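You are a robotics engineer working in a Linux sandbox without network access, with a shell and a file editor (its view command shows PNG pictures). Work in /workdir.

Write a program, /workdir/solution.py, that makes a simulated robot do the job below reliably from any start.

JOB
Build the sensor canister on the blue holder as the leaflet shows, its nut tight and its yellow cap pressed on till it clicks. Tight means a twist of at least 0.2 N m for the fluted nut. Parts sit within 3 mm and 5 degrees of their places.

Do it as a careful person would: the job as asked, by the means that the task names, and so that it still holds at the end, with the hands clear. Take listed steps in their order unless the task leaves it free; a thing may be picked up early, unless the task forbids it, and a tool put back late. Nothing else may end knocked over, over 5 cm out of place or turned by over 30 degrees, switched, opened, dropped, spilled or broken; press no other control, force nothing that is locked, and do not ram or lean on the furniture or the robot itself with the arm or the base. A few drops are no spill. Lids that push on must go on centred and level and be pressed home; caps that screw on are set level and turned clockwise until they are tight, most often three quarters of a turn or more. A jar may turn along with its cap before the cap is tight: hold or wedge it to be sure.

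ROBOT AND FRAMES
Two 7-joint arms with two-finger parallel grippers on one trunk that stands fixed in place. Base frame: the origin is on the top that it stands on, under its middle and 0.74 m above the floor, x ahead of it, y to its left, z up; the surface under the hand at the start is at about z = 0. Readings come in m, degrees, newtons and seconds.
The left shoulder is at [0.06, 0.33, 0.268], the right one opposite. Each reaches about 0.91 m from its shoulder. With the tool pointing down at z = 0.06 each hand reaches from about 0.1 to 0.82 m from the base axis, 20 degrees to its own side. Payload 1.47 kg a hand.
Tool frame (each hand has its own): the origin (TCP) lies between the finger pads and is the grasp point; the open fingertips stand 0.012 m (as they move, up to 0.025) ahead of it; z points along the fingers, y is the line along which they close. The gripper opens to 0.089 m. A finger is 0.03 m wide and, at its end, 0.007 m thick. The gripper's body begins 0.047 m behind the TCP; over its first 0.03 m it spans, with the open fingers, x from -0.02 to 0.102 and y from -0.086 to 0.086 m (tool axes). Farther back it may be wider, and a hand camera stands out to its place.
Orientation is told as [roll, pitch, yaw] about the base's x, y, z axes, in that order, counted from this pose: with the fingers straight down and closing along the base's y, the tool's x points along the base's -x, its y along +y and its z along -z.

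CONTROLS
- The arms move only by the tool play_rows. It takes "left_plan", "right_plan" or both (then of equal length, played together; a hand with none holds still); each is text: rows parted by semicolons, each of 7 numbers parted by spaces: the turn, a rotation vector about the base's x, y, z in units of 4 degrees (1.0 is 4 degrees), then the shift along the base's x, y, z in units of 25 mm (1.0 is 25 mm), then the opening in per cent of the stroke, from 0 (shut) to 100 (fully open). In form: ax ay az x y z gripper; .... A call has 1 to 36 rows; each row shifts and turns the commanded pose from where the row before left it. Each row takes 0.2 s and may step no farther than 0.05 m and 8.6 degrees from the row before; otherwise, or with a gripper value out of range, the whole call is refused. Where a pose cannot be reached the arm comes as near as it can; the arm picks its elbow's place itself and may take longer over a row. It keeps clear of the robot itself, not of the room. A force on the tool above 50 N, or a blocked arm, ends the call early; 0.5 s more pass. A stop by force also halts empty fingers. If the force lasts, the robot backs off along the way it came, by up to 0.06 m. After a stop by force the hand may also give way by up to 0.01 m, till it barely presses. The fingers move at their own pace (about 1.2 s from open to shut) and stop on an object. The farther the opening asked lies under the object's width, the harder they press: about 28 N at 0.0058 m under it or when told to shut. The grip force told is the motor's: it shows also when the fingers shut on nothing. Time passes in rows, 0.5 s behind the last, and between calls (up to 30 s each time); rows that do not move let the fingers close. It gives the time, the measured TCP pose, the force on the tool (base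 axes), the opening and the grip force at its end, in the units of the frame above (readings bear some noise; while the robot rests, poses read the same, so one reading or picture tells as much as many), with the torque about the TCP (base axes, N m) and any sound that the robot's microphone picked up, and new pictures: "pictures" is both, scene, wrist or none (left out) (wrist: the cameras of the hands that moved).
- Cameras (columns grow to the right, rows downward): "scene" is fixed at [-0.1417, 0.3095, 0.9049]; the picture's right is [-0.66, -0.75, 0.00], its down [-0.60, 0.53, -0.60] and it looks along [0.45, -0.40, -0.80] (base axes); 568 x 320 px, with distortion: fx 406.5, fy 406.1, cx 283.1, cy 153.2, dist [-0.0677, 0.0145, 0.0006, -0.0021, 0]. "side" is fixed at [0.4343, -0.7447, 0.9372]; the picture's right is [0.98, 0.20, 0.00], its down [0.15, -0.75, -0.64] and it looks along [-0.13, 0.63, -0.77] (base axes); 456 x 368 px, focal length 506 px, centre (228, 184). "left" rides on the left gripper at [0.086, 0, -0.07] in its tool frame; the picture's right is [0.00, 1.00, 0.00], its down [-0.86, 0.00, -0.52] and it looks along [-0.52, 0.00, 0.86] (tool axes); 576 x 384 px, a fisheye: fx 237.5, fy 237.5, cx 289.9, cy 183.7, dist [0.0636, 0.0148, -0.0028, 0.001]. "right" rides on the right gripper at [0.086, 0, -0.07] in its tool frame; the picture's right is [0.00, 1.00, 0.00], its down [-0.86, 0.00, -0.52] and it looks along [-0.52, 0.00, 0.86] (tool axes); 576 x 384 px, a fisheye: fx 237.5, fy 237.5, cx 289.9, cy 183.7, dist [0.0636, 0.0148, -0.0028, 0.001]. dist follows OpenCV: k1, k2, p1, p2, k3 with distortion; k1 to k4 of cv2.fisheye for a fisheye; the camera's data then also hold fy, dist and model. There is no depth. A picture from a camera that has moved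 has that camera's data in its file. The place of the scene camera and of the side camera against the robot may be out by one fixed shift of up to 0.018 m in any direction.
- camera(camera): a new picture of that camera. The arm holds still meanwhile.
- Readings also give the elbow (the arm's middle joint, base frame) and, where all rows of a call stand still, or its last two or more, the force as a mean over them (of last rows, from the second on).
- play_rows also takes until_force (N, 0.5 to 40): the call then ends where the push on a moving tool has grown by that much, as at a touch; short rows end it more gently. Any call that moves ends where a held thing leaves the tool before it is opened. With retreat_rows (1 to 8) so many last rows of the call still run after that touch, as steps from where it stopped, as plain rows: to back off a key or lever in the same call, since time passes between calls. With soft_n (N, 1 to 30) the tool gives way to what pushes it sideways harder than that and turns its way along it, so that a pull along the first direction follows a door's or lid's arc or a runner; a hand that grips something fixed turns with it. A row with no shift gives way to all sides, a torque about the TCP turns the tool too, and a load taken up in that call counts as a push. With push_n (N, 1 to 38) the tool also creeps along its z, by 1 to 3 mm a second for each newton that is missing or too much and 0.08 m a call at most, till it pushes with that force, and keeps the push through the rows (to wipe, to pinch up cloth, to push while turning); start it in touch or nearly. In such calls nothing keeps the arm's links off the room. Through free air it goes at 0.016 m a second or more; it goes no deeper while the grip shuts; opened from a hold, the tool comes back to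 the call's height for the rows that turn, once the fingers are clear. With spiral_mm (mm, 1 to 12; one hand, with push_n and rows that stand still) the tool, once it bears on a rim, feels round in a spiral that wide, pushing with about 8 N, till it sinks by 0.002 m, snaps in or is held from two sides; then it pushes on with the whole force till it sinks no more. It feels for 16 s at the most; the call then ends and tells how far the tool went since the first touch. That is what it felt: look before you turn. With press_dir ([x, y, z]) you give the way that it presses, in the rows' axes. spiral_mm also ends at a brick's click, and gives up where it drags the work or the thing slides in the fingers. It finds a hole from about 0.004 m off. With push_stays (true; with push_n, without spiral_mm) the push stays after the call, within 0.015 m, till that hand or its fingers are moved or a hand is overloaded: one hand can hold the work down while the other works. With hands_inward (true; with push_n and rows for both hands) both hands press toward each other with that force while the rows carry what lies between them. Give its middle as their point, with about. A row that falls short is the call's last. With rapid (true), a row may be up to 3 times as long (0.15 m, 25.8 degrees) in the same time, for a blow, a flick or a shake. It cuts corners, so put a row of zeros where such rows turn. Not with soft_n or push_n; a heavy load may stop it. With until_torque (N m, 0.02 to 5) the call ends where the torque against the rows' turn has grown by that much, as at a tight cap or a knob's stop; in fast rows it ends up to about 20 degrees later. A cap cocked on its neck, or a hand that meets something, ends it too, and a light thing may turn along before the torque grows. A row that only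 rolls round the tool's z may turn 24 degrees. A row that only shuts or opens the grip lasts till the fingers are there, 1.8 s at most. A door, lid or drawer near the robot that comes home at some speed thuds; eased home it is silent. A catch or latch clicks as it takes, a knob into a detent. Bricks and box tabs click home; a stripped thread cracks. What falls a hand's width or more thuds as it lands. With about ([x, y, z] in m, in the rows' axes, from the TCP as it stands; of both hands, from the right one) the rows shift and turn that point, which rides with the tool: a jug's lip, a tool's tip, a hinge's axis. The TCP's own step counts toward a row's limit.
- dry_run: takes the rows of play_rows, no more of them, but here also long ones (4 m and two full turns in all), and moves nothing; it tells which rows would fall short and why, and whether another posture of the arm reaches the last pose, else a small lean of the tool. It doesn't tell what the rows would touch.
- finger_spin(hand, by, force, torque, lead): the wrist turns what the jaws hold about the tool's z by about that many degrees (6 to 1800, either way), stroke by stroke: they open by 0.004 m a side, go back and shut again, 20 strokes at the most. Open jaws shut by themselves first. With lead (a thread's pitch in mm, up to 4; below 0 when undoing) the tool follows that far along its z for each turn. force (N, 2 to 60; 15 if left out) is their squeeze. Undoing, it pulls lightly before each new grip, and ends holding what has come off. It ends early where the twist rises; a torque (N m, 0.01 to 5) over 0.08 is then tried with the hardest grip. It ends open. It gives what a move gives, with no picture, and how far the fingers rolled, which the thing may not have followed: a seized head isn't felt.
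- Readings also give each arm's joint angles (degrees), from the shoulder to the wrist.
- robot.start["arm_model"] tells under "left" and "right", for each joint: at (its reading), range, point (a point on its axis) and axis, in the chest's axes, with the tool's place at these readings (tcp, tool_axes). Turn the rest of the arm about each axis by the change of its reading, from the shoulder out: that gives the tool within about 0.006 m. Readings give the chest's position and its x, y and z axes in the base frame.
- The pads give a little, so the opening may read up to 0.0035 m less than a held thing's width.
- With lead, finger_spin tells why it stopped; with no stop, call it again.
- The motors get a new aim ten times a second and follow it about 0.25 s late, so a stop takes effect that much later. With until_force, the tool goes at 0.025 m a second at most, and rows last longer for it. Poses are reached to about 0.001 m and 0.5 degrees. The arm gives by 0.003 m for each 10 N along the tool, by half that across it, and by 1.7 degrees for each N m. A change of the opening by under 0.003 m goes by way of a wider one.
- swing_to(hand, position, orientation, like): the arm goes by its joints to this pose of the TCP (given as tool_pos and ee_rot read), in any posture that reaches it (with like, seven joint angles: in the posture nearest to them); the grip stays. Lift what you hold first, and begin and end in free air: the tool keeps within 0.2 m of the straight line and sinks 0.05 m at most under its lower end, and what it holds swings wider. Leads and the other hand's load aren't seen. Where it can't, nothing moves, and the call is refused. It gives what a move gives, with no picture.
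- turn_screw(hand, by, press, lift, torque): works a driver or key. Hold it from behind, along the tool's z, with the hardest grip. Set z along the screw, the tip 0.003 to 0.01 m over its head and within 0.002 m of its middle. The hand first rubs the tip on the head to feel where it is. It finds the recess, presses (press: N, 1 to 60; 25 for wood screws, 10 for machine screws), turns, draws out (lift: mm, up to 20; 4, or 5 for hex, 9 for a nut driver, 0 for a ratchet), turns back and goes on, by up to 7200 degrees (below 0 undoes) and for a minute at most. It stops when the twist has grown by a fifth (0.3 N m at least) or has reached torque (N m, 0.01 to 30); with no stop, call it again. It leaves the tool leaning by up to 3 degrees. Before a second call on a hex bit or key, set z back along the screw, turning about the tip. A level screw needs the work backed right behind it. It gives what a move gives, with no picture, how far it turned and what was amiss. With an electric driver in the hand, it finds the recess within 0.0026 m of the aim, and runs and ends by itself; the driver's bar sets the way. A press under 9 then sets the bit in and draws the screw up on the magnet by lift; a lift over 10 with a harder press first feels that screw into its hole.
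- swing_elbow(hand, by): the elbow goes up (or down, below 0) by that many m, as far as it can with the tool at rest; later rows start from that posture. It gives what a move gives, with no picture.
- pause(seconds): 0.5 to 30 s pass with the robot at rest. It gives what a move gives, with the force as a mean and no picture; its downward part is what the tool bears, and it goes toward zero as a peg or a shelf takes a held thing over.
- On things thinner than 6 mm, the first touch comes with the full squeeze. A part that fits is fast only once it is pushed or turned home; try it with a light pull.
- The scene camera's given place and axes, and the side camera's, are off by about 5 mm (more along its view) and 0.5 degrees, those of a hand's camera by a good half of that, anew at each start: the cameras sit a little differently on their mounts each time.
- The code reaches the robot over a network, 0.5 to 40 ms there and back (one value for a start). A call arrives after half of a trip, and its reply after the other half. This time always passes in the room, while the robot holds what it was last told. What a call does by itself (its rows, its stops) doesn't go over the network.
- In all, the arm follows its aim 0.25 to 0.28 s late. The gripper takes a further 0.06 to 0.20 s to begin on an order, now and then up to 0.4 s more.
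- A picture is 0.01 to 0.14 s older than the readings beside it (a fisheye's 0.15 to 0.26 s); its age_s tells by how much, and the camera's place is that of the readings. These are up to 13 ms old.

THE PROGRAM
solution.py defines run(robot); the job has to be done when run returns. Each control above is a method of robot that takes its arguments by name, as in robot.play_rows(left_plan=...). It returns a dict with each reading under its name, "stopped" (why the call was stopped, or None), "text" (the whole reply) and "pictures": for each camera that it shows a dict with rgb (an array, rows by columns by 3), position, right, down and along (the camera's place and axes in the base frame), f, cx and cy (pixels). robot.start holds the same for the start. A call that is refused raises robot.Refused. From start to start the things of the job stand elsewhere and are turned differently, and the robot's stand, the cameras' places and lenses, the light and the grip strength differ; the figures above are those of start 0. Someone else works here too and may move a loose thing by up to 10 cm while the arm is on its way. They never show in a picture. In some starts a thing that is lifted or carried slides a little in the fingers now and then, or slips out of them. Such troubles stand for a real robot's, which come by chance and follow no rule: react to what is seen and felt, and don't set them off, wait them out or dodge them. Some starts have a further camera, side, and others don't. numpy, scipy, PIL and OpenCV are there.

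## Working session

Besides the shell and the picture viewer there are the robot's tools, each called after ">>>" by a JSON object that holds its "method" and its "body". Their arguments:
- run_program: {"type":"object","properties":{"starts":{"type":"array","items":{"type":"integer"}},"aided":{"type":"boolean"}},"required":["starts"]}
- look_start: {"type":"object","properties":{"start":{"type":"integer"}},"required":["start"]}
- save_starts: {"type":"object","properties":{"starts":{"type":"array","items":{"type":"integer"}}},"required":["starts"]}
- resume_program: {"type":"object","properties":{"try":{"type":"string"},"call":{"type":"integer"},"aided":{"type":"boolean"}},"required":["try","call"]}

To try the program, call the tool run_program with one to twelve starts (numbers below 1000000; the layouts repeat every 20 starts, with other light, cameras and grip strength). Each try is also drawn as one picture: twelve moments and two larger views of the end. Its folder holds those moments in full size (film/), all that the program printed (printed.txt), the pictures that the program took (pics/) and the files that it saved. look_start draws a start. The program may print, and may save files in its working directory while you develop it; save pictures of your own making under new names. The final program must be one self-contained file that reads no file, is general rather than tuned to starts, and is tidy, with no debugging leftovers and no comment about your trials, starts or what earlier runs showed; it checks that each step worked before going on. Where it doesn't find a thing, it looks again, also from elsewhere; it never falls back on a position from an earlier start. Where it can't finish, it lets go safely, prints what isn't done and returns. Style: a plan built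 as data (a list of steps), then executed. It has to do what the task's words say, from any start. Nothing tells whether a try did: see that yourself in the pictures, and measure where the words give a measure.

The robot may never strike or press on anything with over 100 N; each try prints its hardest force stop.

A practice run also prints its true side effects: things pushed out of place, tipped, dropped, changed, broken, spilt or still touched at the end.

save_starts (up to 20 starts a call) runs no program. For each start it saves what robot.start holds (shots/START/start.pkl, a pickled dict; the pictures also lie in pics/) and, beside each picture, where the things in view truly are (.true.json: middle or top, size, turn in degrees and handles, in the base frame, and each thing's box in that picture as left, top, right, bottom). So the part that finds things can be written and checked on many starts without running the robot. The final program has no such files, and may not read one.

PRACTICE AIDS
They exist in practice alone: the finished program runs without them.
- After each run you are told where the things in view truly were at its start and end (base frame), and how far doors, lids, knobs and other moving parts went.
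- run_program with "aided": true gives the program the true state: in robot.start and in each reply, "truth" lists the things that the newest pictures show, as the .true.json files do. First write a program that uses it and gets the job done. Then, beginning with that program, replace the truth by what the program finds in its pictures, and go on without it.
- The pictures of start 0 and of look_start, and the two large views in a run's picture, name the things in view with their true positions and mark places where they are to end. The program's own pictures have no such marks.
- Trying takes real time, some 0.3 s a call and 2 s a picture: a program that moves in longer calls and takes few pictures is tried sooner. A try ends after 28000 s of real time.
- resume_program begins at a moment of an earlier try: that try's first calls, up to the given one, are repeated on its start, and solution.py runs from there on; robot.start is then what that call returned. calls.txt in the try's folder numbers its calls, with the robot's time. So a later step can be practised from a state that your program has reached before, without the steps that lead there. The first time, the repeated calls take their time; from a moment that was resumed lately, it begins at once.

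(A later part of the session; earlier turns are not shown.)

View /workdir/tmp/v.png

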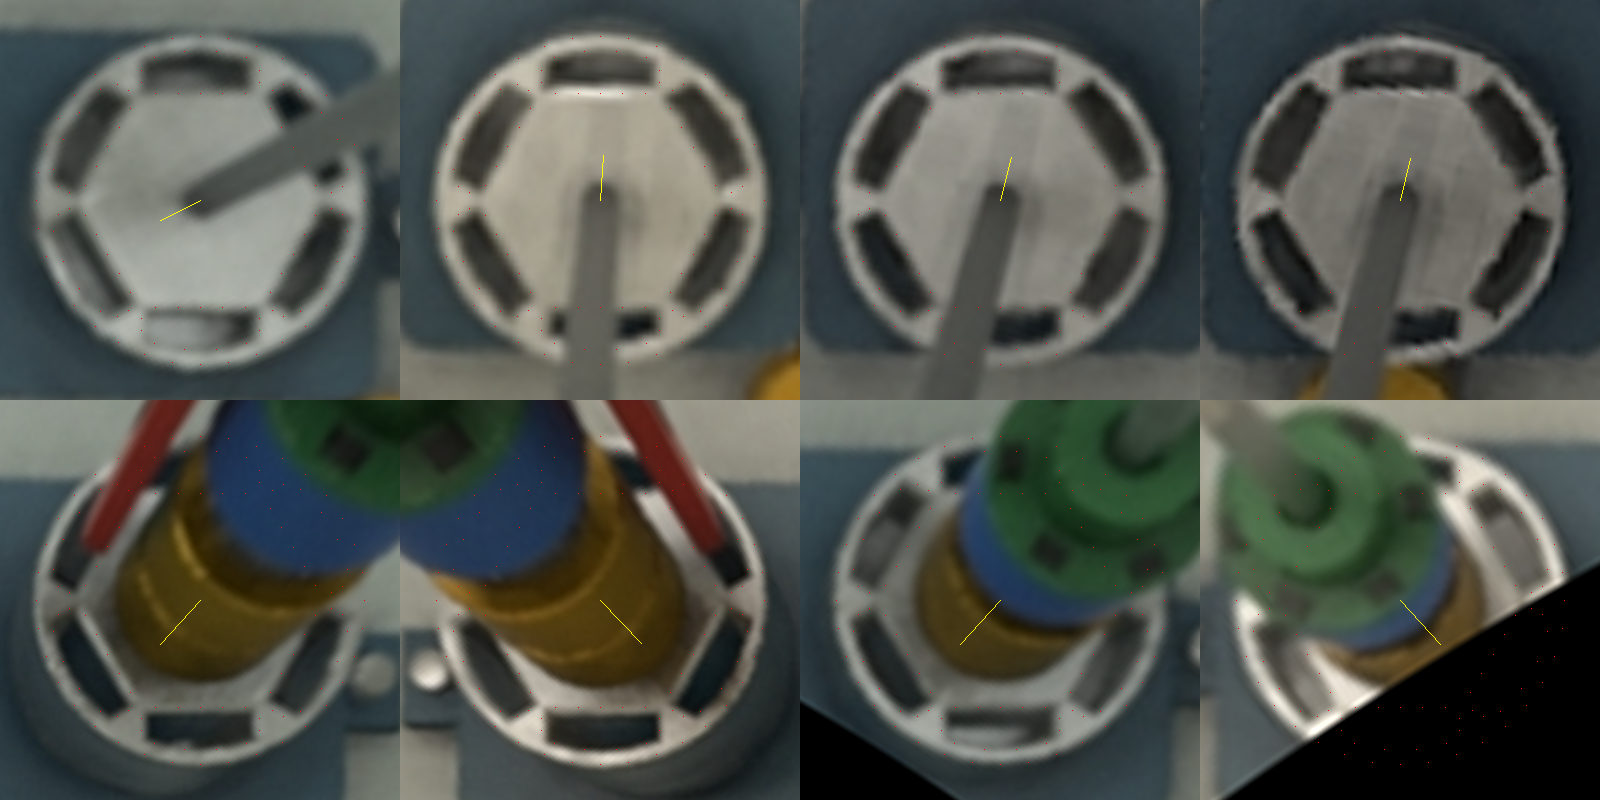

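```bash
cd /workdir && cat build.sh && wc -l src/*.py && cat src/a_base.py src/b_view.py
```

```text
#!/bin/bash
# ./build.sh [dev [extra.py]]
cd /workdir
if [ "$1" = dev ]; then cat src/*.py tmp/hooks.py $2 > solution.py; else cat src/*.py > solution.py; fi
python -c "import ast;ast.parse(open('solution.py').read())" && wc -l solution.py
  126 src/a_base.py
  176 src/b_view.py
  173 src/c_things.py
  186 src/d_find.py
  143 src/e_arm.py
   54 src/f_space.py
   62 src/g_scene.py
  198 src/h_pilot.py
  307 src/i_job.py
 1425 total
"""Builds the sensor canister on its holder with two arms and their hand cameras.

Lengths are in metres and angles in degrees unless a name says otherwise.
"""
from collections import namedtuple
from copy import copy
from functools import lru_cache
from itertools import product

import cv2
import numpy as np
from scipy import ndimage
from scipy.optimize import least_squares
from scipy.spatial.transform import Rotation

cv2.setNumThreads(1)

MM = 1e-3
UP = np.array([0.0, 0.0, 1.0])
FINGERS_DOWN = np.diag([-1.0, 1.0, -1.0])


class Trouble(Exception):
    """A step cannot be finished."""


# ---------------------------------------------------------------- geometry

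def vec(*values):
    return np.array(values, float)


def unit(v):
    return v / (np.linalg.norm(v, axis=-1, keepdims=True) + 1e-12)


def turn(rotvec):
    return cv2.Rodrigues(np.radians(np.asarray(rotvec, float)))[0]


def turn_between(a, b):
    """Rotation vector that takes orientation a to b."""
    return Rotation.from_matrix(b @ a.T).as_rotvec(degrees=True)


def about_z(angle):
    return turn([0, 0, angle])


def attitude(yaw, tilt=0.0):
    """Tool orientation; a positive tilt lifts the camera's side."""
    return about_z(yaw) @ turn([0, tilt, 0]) @ FINGERS_DOWN


def wrap(angle, period=360.0):
    return (angle + period / 2) % period - period / 2


def bearing(v):
    return np.degrees(np.arctan2(v[1], v[0]))


def flat_distance(a, b):
    return np.linalg.norm((np.asarray(a) - b)[..., :2], axis=-1)


def grid(*axes):
    return np.stack(np.meshgrid(*axes, indexing='ij'), -1)


class Pose(namedtuple('Pose', 'p R')):
    """Place and orientation of a frame."""

    @staticmethod
    def upright(x, y, z=0.0, yaw=0.0):
        return Pose(vec(x, y, z), about_z(yaw))

    @property
    def yaw(self):
        return bearing(self.R[:, 0])

    def world(self, points):
        return np.asarray(points) @ self.R.T + self.p

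    def local(self, points):
        return (np.asarray(points) - self.p) @ self.R

    def shifted(self, offset):
        return Pose(self.p + offset, self.R)

    def inverse(self):
        return Pose(-self.p @ self.R, self.R.T)

    def __matmul__(self, other):
        return Pose(self.world(other.p), self.R @ other.R)


# ---------------------------------------------------------------- the hand's shape

def tip_reach(gap):
    """How far the fingertips stand ahead of the TCP at this opening."""
    return 0.0252 - 0.059 + np.sqrt(0.059 ** 2 - ((gap - 0.015) / 2) ** 2)


def hand_boxes(gap):
    """The hand as boxes (lowest corner, highest corner) in the tool frame."""
    g, tip = gap / 2 / MM, tip_reach(gap) / MM
    elbow = 57 + 0.75 * g
    finger = [(-15, g, tip - 41, 15, g + 7, tip),
              (-9, g, tip - 41, 9, g + 14, tip - 10),
              (-11, g - 2, tip - 56, 11, g + 24, tip - 38),
              (-9, 0, -75, 9, (g + 24 + elbow) / 2, tip - 52),
              (-9, 0, -85, 9, elbow, tip - 62)]
    other = [(x0, -y1, z0, x1, -y0, z1) for x0, y0, z0, x1, y1, z1 in finger]
    body = [(-29, -55, -85, 29, 55, -47),
            (-38, -55, -155, 38, 55, -85),
            (-61, -18, -126, -30, 18, -79),
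            (30, -12, -135, 85, 12, -90),
            (76, -16, -77, 103, 16, -64),
            (71, -16, -104, 113, 16, -77)]
    return np.array(finger + other + body).reshape(-1, 2, 3) * MM


def box_corners(boxes):
    pick = grid(*[[0, 1]] * 3).reshape(8, 3)
    return boxes[:, :1] + pick * (boxes[:, 1:] - boxes[:, :1])


# ---------------------------------------------------------------- pictures

CAMERA_MOUNT = Pose(vec(0.086, 0, -0.07), turn([0, -31.2, 0]) @ about_z(90))


class Lens:
    """A hand camera: its fisheye model and its mount, which calibration corrects."""

    def __init__(self, picture):
        self.focal = vec(picture['f'], picture['fy'])
        self.centre = vec(picture['cx'], picture['cy'])
        self.dist = np.asarray(picture['dist'], float)
        self.correct(np.zeros(6))

    def correct(self, error):
        self.error = np.array(error)
        self.mount = CAMERA_MOUNT @ Pose(self.error[:3] * MM, turn(self.error[3:]))

    def project(self, points):
        radial = np.hypot(points[..., 0], points[..., 1]) + 1e-9
        angle = np.minimum(np.arctan2(radial, points[..., 2]), 1.5)
        a2, k = angle * angle, self.dist
        scale = angle * (1 + a2 * (k[0] + a2 * (k[1] + a2 * (k[2] + a2 * k[3])))) / radial
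        return points[..., :2] * scale[..., None] * self.focal + self.centre


def sample(image, uv, interpolation=cv2.INTER_LINEAR):
    """Values of the image at pixel places of any shape; zero outside it."""
    flat = uv.reshape(-1, 2).astype(np.float32)
    padded = np.pad(flat, ((0, 256 - len(flat) % 256), (0, 0))).reshape(-1, 256, 2)
    values = cv2.remap(image, padded, None, interpolation)
    return values.reshape(-1, *image.shape[2:])[:len(flat)].reshape(uv.shape[:-1] + image.shape[2:])


class View:
    """One hand picture, scaled so that the table is white."""

    def __init__(self, lens, rgb, tool, gap):
        self.lens, self.tool, self.gap = lens, tool, gap
        self.image = cv2.GaussianBlur(rgb.astype(np.float32) + 12, (0, 0), 0.6)
        self.open = np.zeros(rgb.shape[:2], np.uint8)
        cv2.circle(self.open, tuple(int(c) for c in lens.centre), rgb.shape[1] // 2 - 8, 1, -1)
        self.open[:2] = self.open[-2:] = 0
        self.field = self.open.copy()
        for corners in box_corners(hand_boxes(gap))[:11]:
            self.hide(tool.world(corners), 7)
        table = grid(np.arange(0.1, 0.55, 0.01), np.arange(-0.55, 0.35, 0.01), [0.0]).reshape(-1, 3)
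        table = sample(self.image, self.project(table[self.shows(table)]))
        self.image /= np.median(table if len(table) > 100 else self.image[self.open > 0], 0)

    @property
    def camera(self):
        return self.tool @ self.lens.mount

    def project(self, points):
        return self.lens.project(self.camera.local(points))

    def unmasked(self):
        """The same view with the hand not masked."""
        twin = copy(self)
        twin.open = self.field.copy()
        return twin

    def hide(self, points, margin=3):
        """Masks what the convex hull of these points covers."""
        hull = cv2.convexHull(self.project(points).reshape(-1, 2).round().astype(np.int32))
        cv2.fillConvexPoly(self.open, hull, 0)
        cv2.polylines(self.open, [hull], True, 0, 2 * margin)

    def shows(self, points):
        return sample(self.open, self.project(points), cv2.INTER_NEAREST) > 0

    def colours(self, points):
        """Logarithms of red, green and blue."""
        return np.log(sample(self.image, self.project(points)) + 1e-3)

    def edges_in_picture(self, points, tangents):
        """Pixel places of edge points, and normals that point to the right of the edges' run."""
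        uv = self.project(points)
        run = unit(self.project(points + 1e-4 * tangents) - uv)
        return uv, np.stack([-run[..., 1], run[..., 0]], -1)

    def contrast(self, uv, normals):
        """The colour step across edges, and the brightness there."""
        a, b = sample(self.image, uv + 0.75 * normals), sample(self.image, uv - 0.75 * normals)
        return np.sqrt(((a - b) ** 2).mean(-1)), (a + b).mean(-1) / 2 + 0.02


# ---------------------------------------------------------------- fitting edge models

Edges = namedtuple('Edges', 'points tangents weights')


def join(*edges):
    return Edges(*(np.concatenate(field) for field in zip(*edges)))


def line(a, b, count, weight=1.0):
    a, b = np.asarray(a, float), np.asarray(b, float)
    return Edges(np.linspace(a, b, count), np.tile(unit(b - a), (count, 1)), np.full(count, weight))


def circle(radius, z, count=36, weight=1.0):
    a = np.arange(count) * 2 * np.pi / count
    c, s, zero = np.cos(a), np.sin(a), np.zeros(count)
    return Edges(np.c_[radius * c, radius * s, zero + z], np.c_[-s, c, zero], zero + weight)


def moved(edges, pose):
    return Edges(pose.world(edges.points), edges.tangents @ pose.R.T, edges.weights)


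def edge_support(view, edges, shifts=np.zeros((1, 3)), faint=0.05):
    """For each shift of the model: the weight of edges that the picture bears out, and of those in view."""
    uv, normals = view.edges_in_picture(edges.points + shifts[:, None], edges.tangents)
    across, level = view.contrast(uv, normals)
    along, _ = view.contrast(uv, normals[..., ::-1] * (1, -1))
    weights = edges.weights * sample(view.open, uv, cv2.INTER_NEAREST)
    borne = (across ** 2 - along ** 2) / (across ** 2 + along ** 2 + (faint * level) ** 2)
    return (borne * weights).sum(1), weights.sum(1)


def match(views, model, pose, shifts=np.zeros((1, 3))):
    """Share (up to 1) of the model's edges found at the pose, for each shift of it."""
    borne, seen = sum(np.array(edge_support(v, model(pose, v.camera.p), shifts)) for v in views)
    return borne / (seen + 5)


def best_shift(views, model, pose, reach, step):
    steps = np.arange(-reach, reach + step / 2, step)
    shifts = grid(steps, steps, [0.0]).reshape(-1, 3)
    scores = match(views, model, pose, shifts)
    return pose.shifted(shifts[scores.argmax()]), scores.max()


def nearest_edges(view, edges, reach):
    """The strongest colour step within reach (pixels) of each edge point: place, normal, weight."""
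    uv, normals = view.edges_in_picture(edges.points, edges.tangents)
    offsets = np.arange(-reach - 0.5, reach + 0.51, 0.5)
    strength, level = view.contrast(uv[:, None] + offsets[:, None] * normals[:, None], normals[:, None])
    peak = (strength[:, 1:-1] >= strength[:, :-2]) & (strength[:, 1:-1] >= strength[:, 2:])
    rating = peak * np.sqrt(strength[:, 1:-1]) * np.exp(-0.5 * (offsets[1:-1] / reach) ** 2)
    rows, best = np.arange(len(uv)), rating.argmax(1) + 1
    before, top, after = (strength[rows, best + k] for k in (-1, 0, 1))
    offset = offsets[best] + 0.25 * np.clip((before - after) / (before - 2 * top + after - 1e-9), -2, 2)
    weights = edges.weights * (rating.max(1) > 0) * top ** 2 / (top ** 2 + (0.06 * level[rows, best]) ** 2)
    return uv + offset[:, None] * normals, normals, weights * sample(view.open, uv, cv2.INTER_NEAREST)


def fit_edges(views, model, pose_of, start, spread, reaches=(2.5, 1.5)):
    """Adjusts the parameters of pose_of until the model's edges lie on those of the pictures."""
    start = x = np.array(start, float)
    for reach in reaches:
        pose = pose_of(x)
        shapes = [model(pose, v.camera.p) for v in views]
        found = [nearest_edges(v, e, reach) for v, e in zip(views, shapes)]
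        points = [pose.local(e.points) for e in shapes]

        def misses(y):
            at = pose_of(y)
            return np.concatenate([((v.project(at.world(p)) - uv) * normals).sum(1) * weights
                                   for v, p, (uv, normals, weights) in zip(views, points, found)]
                                  + [0.3 * (y - start) / spread])

        x = least_squares(misses, x, loss='cauchy', f_scale=0.4, x_scale=spread, max_nfev=15).x
    pose_of(x)
    return x


def fit_upright(views, model, pose, turns=False, reaches=(2.5, 1.5)):
    """Refines the place (and yaw) of a thing that stands upright at a known height."""
    def pose_of(x):
        return Pose(pose.p + vec(x[0], x[1], 0) * MM, about_z(x[2] if turns else 0) @ pose.R)
    return pose_of(fit_edges(views, model, pose_of, np.zeros(3), vec(5, 5, 5), reaches))
```

```bash
cd /workdir && cat src/c_things.py src/d_find.py
```

```text
# ---------------------------------------------------------------- what things look like

BEVEL = 0.0008
HOLDER_HALF = vec(0.040, 0.045)
HOLDER_TOP = 0.0138


def block(low, high):
    return box_corners(np.array([[low, high]], float))[0]


def drum(radius, bottom, top):
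    return np.vstack([circle(radius, z, 24).points for z in (bottom, top)])


def holder_edges(pose, eye):
    """The holder's outline: top edges on the far sides, bottom edges on the near ones."""
    x, y = HOLDER_HALF
    sides = [((x, -0.033), (x, 0.033), 20), ((0.030, y), (0.016, y), 6), ((-0.016, y), (-0.030, y), 6)]
    local_eye, edges = pose.local(eye), []
    for sign in (1, -1):
        for a, b, count in sides:
            a, b = sign * vec(*a), sign * vec(*b)
            near = (local_eye[:2] - a) @ vec(b[1] - a[1], a[0] - b[0]) > 0
            z = BEVEL if near else HOLDER_TOP
            edges.append(line([*a, z], [*b, z], count, 0.4 if near else 1.0))
    return moved(join(*edges), pose)


def drum_edges(radius, bottom, top, eye, count=36):
    """Outline of an upright cylinder seen from eye, and its near top rim where that stands apart."""
    rim = circle(radius - BEVEL / 4, top, count)
    sight = eye - rim.points
    facing = (sight * rim.points)[:, :2].sum(1) / radius
    side_pixels = 237 * (top - bottom) * facing / (sight ** 2).sum(1)
    outline = rim.points - np.outer(facing > 0, UP * (top - bottom - BEVEL))
    return join(Edges(outline, rim.tangents, np.where(facing > 0, 0.15 + 0.35 * (side_pixels > 4), 1.0)),
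                rim._replace(weights=0.7 * (side_pixels > 4)))


class Kind(namedtuple('Kind', 'name drums hole tint brightness width pinch')):
    """A round part: drums (radius, bottom, top) from below, its colour against the table's,
    and its width at the height where the fingertips pinch it."""

    @property
    def radius(self):
        return self.drums[0][0]

    @property
    def height(self):
        return self.drums[-1][2]

    def edges(self, pose, eye):
        local_eye = pose.local(eye)
        edges = [drum_edges(*self.drums[0], local_eye)]
        edges += [circle(radius - BEVEL / 4, top, 24, 0.7) for radius, _, top in self.drums[1:]]
        if self.hole:
            edges.append(circle(self.hole, self.height, 16))
        return moved(join(*edges), pose)

    def blocks(self):
        return [drum(*size) for size in self.drums]

    def face(self):
        """Points on the top face."""
        radius, _, top = self.drums[-1]
        return circle((radius + self.hole) / 2, top, 16).points

    def has_colour(self, c):
        warm, green = c[..., 0] - c[..., 2], c[..., 1] - (c[..., 0] + c[..., 2]) / 2
        slack = 0.13 + 0.35 * np.hypot(*self.tint)
        low, high = self.brightness
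        return ((np.hypot(warm - self.tint[0], 1.6 * (green - self.tint[1])) < slack)
                & (low < c.mean(-1)) & (c.mean(-1) < high))


class Foot(Kind):
    """The foot: a drum with six slots, the first on its x axis, and the rod."""

    def edges(self, pose, eye):
        local_eye, top = pose.local(eye), self.height
        arc = circle(0.030, top, 60)
        slot = join(line([0.0214, -0.009, top], [0.0214, 0.009, top], 5),
                    Edges(*(field[[-3, -1, 1, 3]] for field in arc)),
                    *(line([0.0235, y, top], [0.026, y, top], 2) for y in (-0.0118, 0.0118)))
        slots = [moved(slot, Pose.upright(0, 0, 0, yaw)) for yaw in range(0, 360, 60)]
        return moved(join(drum_edges(*self.drums[0], local_eye), *slots), pose)

    def blocks(self):
        return [drum(0.0175, 0, 0.008), drum(*self.drums[0]), drum(ROD_RADIUS, self.height, ROD_LENGTH)]

    def face(self):
        return circle(0.013, self.height, 16).points


class Stave(namedtuple('Stave', 'name width')):
    """A stave: its origin is at its lower end and its pads face its x."""

    def edges(self, pose, eye):
        return stave_edges(pose, eye)

    def blocks(self):
        half = vec(self.width, STAVE_WIDTH, 0) / 2
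        return [block(UP * z - half, UP * (z + 0.02) + half) for z in np.arange(5) * 0.02]


FOOT = Foot('foot', [(0.033, 0.008, 0.028)], 0, (0, 0), (-0.5, 1.0), 0.008, 0.105)
DISC = Kind('ballast disc', [(0.018, 0, 0.012)], 0.0045, (1.15, 0.33), (-1.2, 0.5), 0.036, 0.002)
SPACER = Kind('spacer', [(0.012, 0, 0.010)], 0.0045, (0.05, 0), (-0.15, 1.0), 0.024, 0.002)
BATTERY = Kind('battery', [(0.018, 0, 0.014)], 0.0045, (-0.8, -0.07), (-1.2, 0.3), 0.036, 0.002)
BOARD = Kind('logger board', [(0.019, 0, 0.003), (0.012, 0.003, 0.012)], 0.0045, (-0.1, 0.37), (-1.3, 0), 0.024, 0.0045)
LID = Kind('lid', [(0.033, 0, 0.010), (0.014, 0.010, 0.023)], 0.0045, (0, 0), (-0.5, 1.0), 0.028, 0.0125)
NUT = Kind('nut', [(0.0128, 0, 0.016)], 0.0045, (0, 0), (-1.8, -0.3), 0.0256, 0.003)
CAP = Kind('cap', [(0.009, 0, 0.016)], 0, (0.85, 0.28), (-0.6, 0.5), 0.018, 0.004)
STAVE = Stave('stave', 0.007)

ROD_RADIUS, ROD_LENGTH = 0.004, 0.157
STAVE_LENGTH, STAVE_WIDTH = 0.100, 0.021
STAVE_SECTION = vec((-3.5, -10.4), (1.5, -10.4), (3.3, 0), (1.5, 10.4), (-3.5, 10.4)) * MM
RACK_PLACES = grid([-0.03, 0.03], [-0.055, 0, 0.055], [0.004]).reshape(-1, 3)
RACK_BLOCKS = [block((-0.049, -0.081, 0), (0.049, 0.081, 0.018)), block((-0.013, -0.104, 0), (0.013, 0.104, 0.008))]
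HOLDER_BLOCKS = [block((-0.040, -0.045, 0), (0.040, 0.045, 0.014)), block((-0.012, -0.067, 0), (0.012, 0.067, 0.008))]
LEAFLET_WIDTH, LEAFLET_SLOPE = 0.42, vec(0.1855, 0, 0.265)


def stave_edges(pose, eye):
    """Outline of a stave's upper three quarters."""
    corners = np.c_[STAVE_SECTION, np.full(len(STAVE_SECTION), STAVE_LENGTH)]
    following = np.roll(corners, -1, 0)
    facing = np.cross(pose.local(eye) - corners, following - corners)[:, 2] > 0
    edges = []
    for a, b, seen, seen_before in zip(corners, following, facing, np.roll(facing, 1)):
        edges.append(line(0.8 * a + 0.2 * b, 0.2 * a + 0.8 * b, 2 + int(np.linalg.norm(b - a) / 0.007), 0.3 if seen else 1))
        if seen != seen_before:
            edges.append(line(a - UP * 0.075, a - UP * 0.005, 10))
    return moved(join(*edges), pose)


def rack_edges(pose, eye):
    return join(*(stave_edges(pose @ Pose.upright(*place, 180), eye) for place in RACK_PLACES))


def leaflet_edges(pose, eye):
    """The sheet's outline; its origin is the middle of its lower edge and it leans along its x."""
    side = vec(0, LEAFLET_WIDTH / 2, 0)
    return moved(join(line(-0.95 * side, 0.95 * side, 30),
                      *(line(s * side, s * side + LEAFLET_SLOPE, 20) for s in (1, -1))), pose)


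def finger_edges(tool, eye):
    """Outline of the fully open fingers, as the hand's own camera sees it."""
    strokes = [((12, 45.05, 12.2), (-11, 45.6, 12.2), 10), ((-15, 44.7, 7), (-15, 44.7, -21), 12),
               ((15, 48, 10.1), (15, 51, 10.1), 5), ((15, 52.05, 8), (15, 52.05, 1), 5)]
    return moved(join(*(line(vec(*a) * (MM, s * MM, MM), vec(*b) * (MM, s * MM, MM), count)
                        for a, b, count in strokes for s in (1, -1))), tool)


def is_holder_blue(c):
    return (c[..., 2] - c[..., 0] > 0.15) & (c[..., 2] - c[..., 1] < 0.35) & (c[..., 0] < -0.15)


def is_stave_red(c):
    return (c[..., 0] - c[..., 1] > 0.35) & (c[..., 1] - c[..., 2] < 0.25)


def rod_edges(pose, eye):
    """Outline of the rod's upper end; pose is the foot's."""
    across = unit(np.cross(pose.local(eye), UP)) * ROD_RADIUS
    sides = [line(s * across + UP * (ROD_LENGTH - 0.04), s * across + UP * (ROD_LENGTH - 0.003), 12) for s in (1, -1)]
    rim = circle(ROD_RADIUS - BEVEL / 2, ROD_LENGTH, 16)
    return moved(join(*sides, rim._replace(weights=np.where(rim.points @ (pose.local(eye) * (1, 1, 0)) < 0, 1.5, 0.3))), pose)


# ---------------------------------------------------------------- finding things

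def work_area(step, z=0.0):
    return grid(np.arange(-0.05, 0.8, step), np.arange(-0.8, 0.55, step), [z])[:, :, 0]


def colour_votes(views, points, test):
    """Share of the views in which the colour at each point passes the test."""
    seen = np.array([v.shows(points) for v in views])
    passed = np.array([test(v.colours(points)) for v in views])
    return (passed & seen).sum(0) / (seen.sum(0) + 0.5)


def sight_fingers(views):
    """Shifts one camera's mount until the open fingers appear where they are."""
    views, lens = [v.unmasked() for v in views], views[0].lens
    for reach, step in ((9, 1.0), (1, 0.25)):
        steps = np.arange(-reach, reach + step / 2, step)
        errors = grid(steps, steps, steps).reshape(-1, 3)
        score = sum(edge_support(v, finger_edges(v.tool, None), -errors * MM @ (v.tool @ CAMERA_MOUNT).R.T, 0.3)[0]
                    for v in views[:2])
        lens.correct(lens.error + np.r_[errors[score.argmax()], 0, 0, 0])


def calibrate(views, landmarks):
    """Fits the cameras' mounts to the open fingers and to landmarks (edge model, pose). Returns their poses."""
    lenses = list(dict.fromkeys(v.lens for v in views))
    spread = np.r_[np.tile([5, 5, 5, 0.5, 0.5, 0.5], len(lenses)), np.tile([20, 20, 5], len(landmarks))]
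    x = np.concatenate([lens.error for lens in lenses] + [np.zeros(3 * len(landmarks))])

    def poses_of(y):
        for k, lens in enumerate(lenses):
            lens.correct(y[6 * k:6 * k + 6])
        return [Pose(pose.p + vec(dx, dy, 0) * MM, about_z(yaw) @ pose.R)
                for (_, pose), (dx, dy, yaw) in zip(landmarks, y[6 * len(lenses):].reshape(-1, 3))]

    for reach in (3, 1.5, 1.5):
        poses, sightings = poses_of(x), []
        for view in views:
            shapes = [model(pose, view.camera.p) for (model, _), pose in zip(landmarks, poses)]
            fingers = finger_edges(view.tool, None)
            found = zip(nearest_edges(view, join(*shapes), reach), nearest_edges(view.unmasked(), fingers, reach))
            sightings.append((view, [pose.local(e.points) for pose, e in zip(poses, shapes)], fingers.points,
                              *map(np.concatenate, found)))

        def misses(y):
            at, parts = poses_of(y), [y / spread]
            for view, local_points, finger_points, uv, normals, weights in sightings:
                points = np.concatenate([pose.world(p) for pose, p in zip(at, local_points)] + [finger_points])
                parts.append(((view.project(points) - uv) * normals).sum(1) * weights)
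            return np.concatenate(parts)

        x = least_squares(misses, x, loss='soft_l1', f_scale=0.3, x_scale=spread, max_nfev=8).x
    return poses_of(x)


def coloured_patch(views, test, z, width):
    """Middle of the square of this width on the level z that shows most of a colour, and that share."""
    points = work_area(0.005, z)
    votes = ndimage.uniform_filter(colour_votes(views, points, test) ** 2, int(width / 0.005))
    return points[votes >= 0.9 * votes.max()].mean(0), votes.max()


def best_pose(views, model, x, y, yaws, reach, step, z=0.0):
    pose, _ = max((best_shift(views, model, Pose.upright(x, y, z, yaw), reach, step) for yaw in yaws),
                  key=lambda trial: trial[1])
    return fit_upright(views, model, pose, turns=True)


def find_holder(views):
    """The holder's pose, its x pointing away from the robot, or None."""
    middle, share = coloured_patch(views, is_holder_blue, HOLDER_TOP, 0.065)
    near = best_views(views, middle, 3)
    if share < 0.2 or not near:
        return None
    pose = best_pose(near, holder_edges, *middle[:2], range(-72, 108, 6), 0.016, 0.002)
    return pose if match(near, holder_edges, pose)[0] > 0.35 else None


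def find_rack(views, holder):
    """The pose of the rack with its six staves, or None."""
    middle, _ = coloured_patch(views, is_stave_red, 0.09, 0.15)
    near = best_views(views, middle, 4)
    if not near:
        return None
    pose = best_pose(near, rack_edges, *middle[:2], (holder.yaw, holder.yaw + 90), 0.045, 0.003)
    return pose if match(near, rack_edges, pose)[0] > 0.25 else None


def find_leaflet(views, holder):
    """The pose of the leaflet that stands behind the holder, or None."""
    def lower_edge(pose, eye):
        return moved(line([0, -0.15, 0], [0, 0.15, 0], 30), pose)

    def slide(model, pose, axis, distances):
        shifts = np.outer(distances, pose.R[:, axis])
        scores = match(views, model, pose, shifts)
        return pose.shifted(shifts[scores.argmax()]), scores.max()

    pose, _ = max((slide(lower_edge, holder @ Pose.upright(0, 0, 0, yaw), 0, np.arange(0.07, 0.3, 0.0015))
                   for yaw in np.arange(-15, 15.1, 0.75)), key=lambda trial: trial[1])
    pose, _ = slide(leaflet_edges, pose, 1, np.arange(-0.25, 0.25, 0.0015))
    pose = fit_upright(views, leaflet_edges, pose, turns=True)
    return pose if match(views, leaflet_edges, pose)[0] > 0.3 else None


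def bare_table(view):
    """Mask of the pixels that show the empty table."""
    image = np.log(cv2.GaussianBlur(view.image, (0, 0), 1.0))
    slope = np.hypot(cv2.Sobel(image, -1, 1, 0), cv2.Sobel(image, -1, 0, 1)).max(-1) / 8
    tint = cv2.blur(np.ptp(cv2.blur(image, (3, 3)), axis=-1), (3, 3))
    regions, count = ndimage.label(ndimage.binary_erosion((slope < 0.03) & (tint < 0.08) & (view.open > 0)))
    sizes = np.bincount(regions.ravel())
    sizes[0] = 0
    return ndimage.binary_dilation(regions == sizes.argmax()).astype(np.uint8)


def clutter_heights(views, cells, levels):
    """How high things may stand on each cell: up to the first level that a sight of the bare table crosses."""
    masks = [bare_table(v) for v in views]
    heights, hidden = np.zeros(len(cells)), np.arange(len(cells))
    for level, above in zip(levels, levels[1:]):
        points = cells[hidden] + UP * level
        hidden = hidden[sum(sample(mask, v.project(points), cv2.INTER_NEAREST) for v, mask in zip(views, masks)) == 0]
        heights[hidden] = above
    return heights


def top_view(views, low, high, z, step=0.0015):
    """The views' colours on the level z between two corners, the sharpest view counting most."""
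    shape = np.ceil((high - low) / step / 8).astype(int) * 8
    coarse = grid(*(low[k] + (np.arange(0, shape[k], 8) + 3.5) * step for k in (0, 1)), [z])[:, :, 0]
    total, weight = np.zeros((*shape, 3), np.float32), np.full((*shape, 1), 1e-9, np.float32)
    for view in views:
        sight = view.camera.p - coarse
        sharpness = np.maximum(sight[..., 2], 0) / np.linalg.norm(sight, axis=-1) ** 3
        uv, w = (cv2.resize(a.astype(np.float32), tuple(shape[::-1])) for a in (view.project(coarse), sharpness ** 4))
        w = (w * sample(cv2.erode(view.open, None).astype(np.float32), uv))[..., None]
        total += w * sample(view.image, uv)
        weight += w
    return np.log(total / weight + 1e-3)


def round_spots(views, kind, low, high, count, step=0.0015):
    """Places whose top view shows a rim of the kind's size around its colour, best first."""
    image = top_view(views, low, high, kind.drums[0][2], step)
    gradient = cv2.Sobel(image, -1, 0, 1) / 8 + 1j * cv2.Sobel(image, -1, 1, 0) / 8
    direction = (gradient ** 2).sum(-1) / ((np.abs(gradient) ** 2).sum(-1) + 0.002)
    radius = kind.radius / step
    z = grid(*[np.arange(-int(radius) - 3, int(radius) + 4)] * 2) @ [1, 1j]
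    band = np.exp(-0.5 * (np.abs(z) - radius) ** 2)
    rim = band / band.sum() * unit(z[..., None].view(float)).view(complex)[..., 0] ** 2
    score = sum(cv2.filter2D(np.float32(part(direction)), -1, np.float32(part(rim))) for part in (np.real, np.imag))
    inside = np.float32((np.abs(z) < radius) & (np.abs(z) >= kind.hole / step))
    score *= np.sqrt(cv2.filter2D(np.float32(kind.has_colour(image)), -1, inside / inside.sum()).clip(0))
    cells = np.argwhere((score == ndimage.maximum_filter(score, 11)) & (score > 0.15))
    cells = cells[np.argsort(-score[tuple(cells.T)])[:count]]
    return [Pose.upright(*(low + cell * step)) for cell in cells]


def best_views(views, point, count):
    """Those views that show the point from near and from above."""
    def coarseness(view):
        sight = view.camera.p - point
        return np.linalg.norm(sight) ** 3 / max(sight[2], 1e-3)
    return sorted((v for v in views if v.shows(point)), key=coarseness)[:count]


def likeness(views, kind, pose):
    """How well (up to 1) the pictures agree with a part of this kind at this pose."""
    face = pose.world(kind.face())
    return match(views, kind.edges, pose)[0] * min(1.0, 1.5 * colour_votes(views, face, kind.has_colour).mean())


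def find_round(views, kind, low=vec(-0.03, -0.75), high=vec(0.75, 0.5), count=5):
    """Candidates (likeness, pose) for parts of this kind standing on the table, best first."""
    found = []
    for pose in round_spots(views, kind, low, high, count):
        near = best_views(views, pose.p + UP * kind.height, 4)
        if near:
            yaws = range(0, 60, 5) if kind is FOOT else [0]
            pose = best_pose(near, kind.edges, *pose.p[:2], yaws, 0.003, 0.001)
            found.append((likeness(near, kind, pose), pose))
    return sorted(found, key=lambda candidate: -candidate[0])
```

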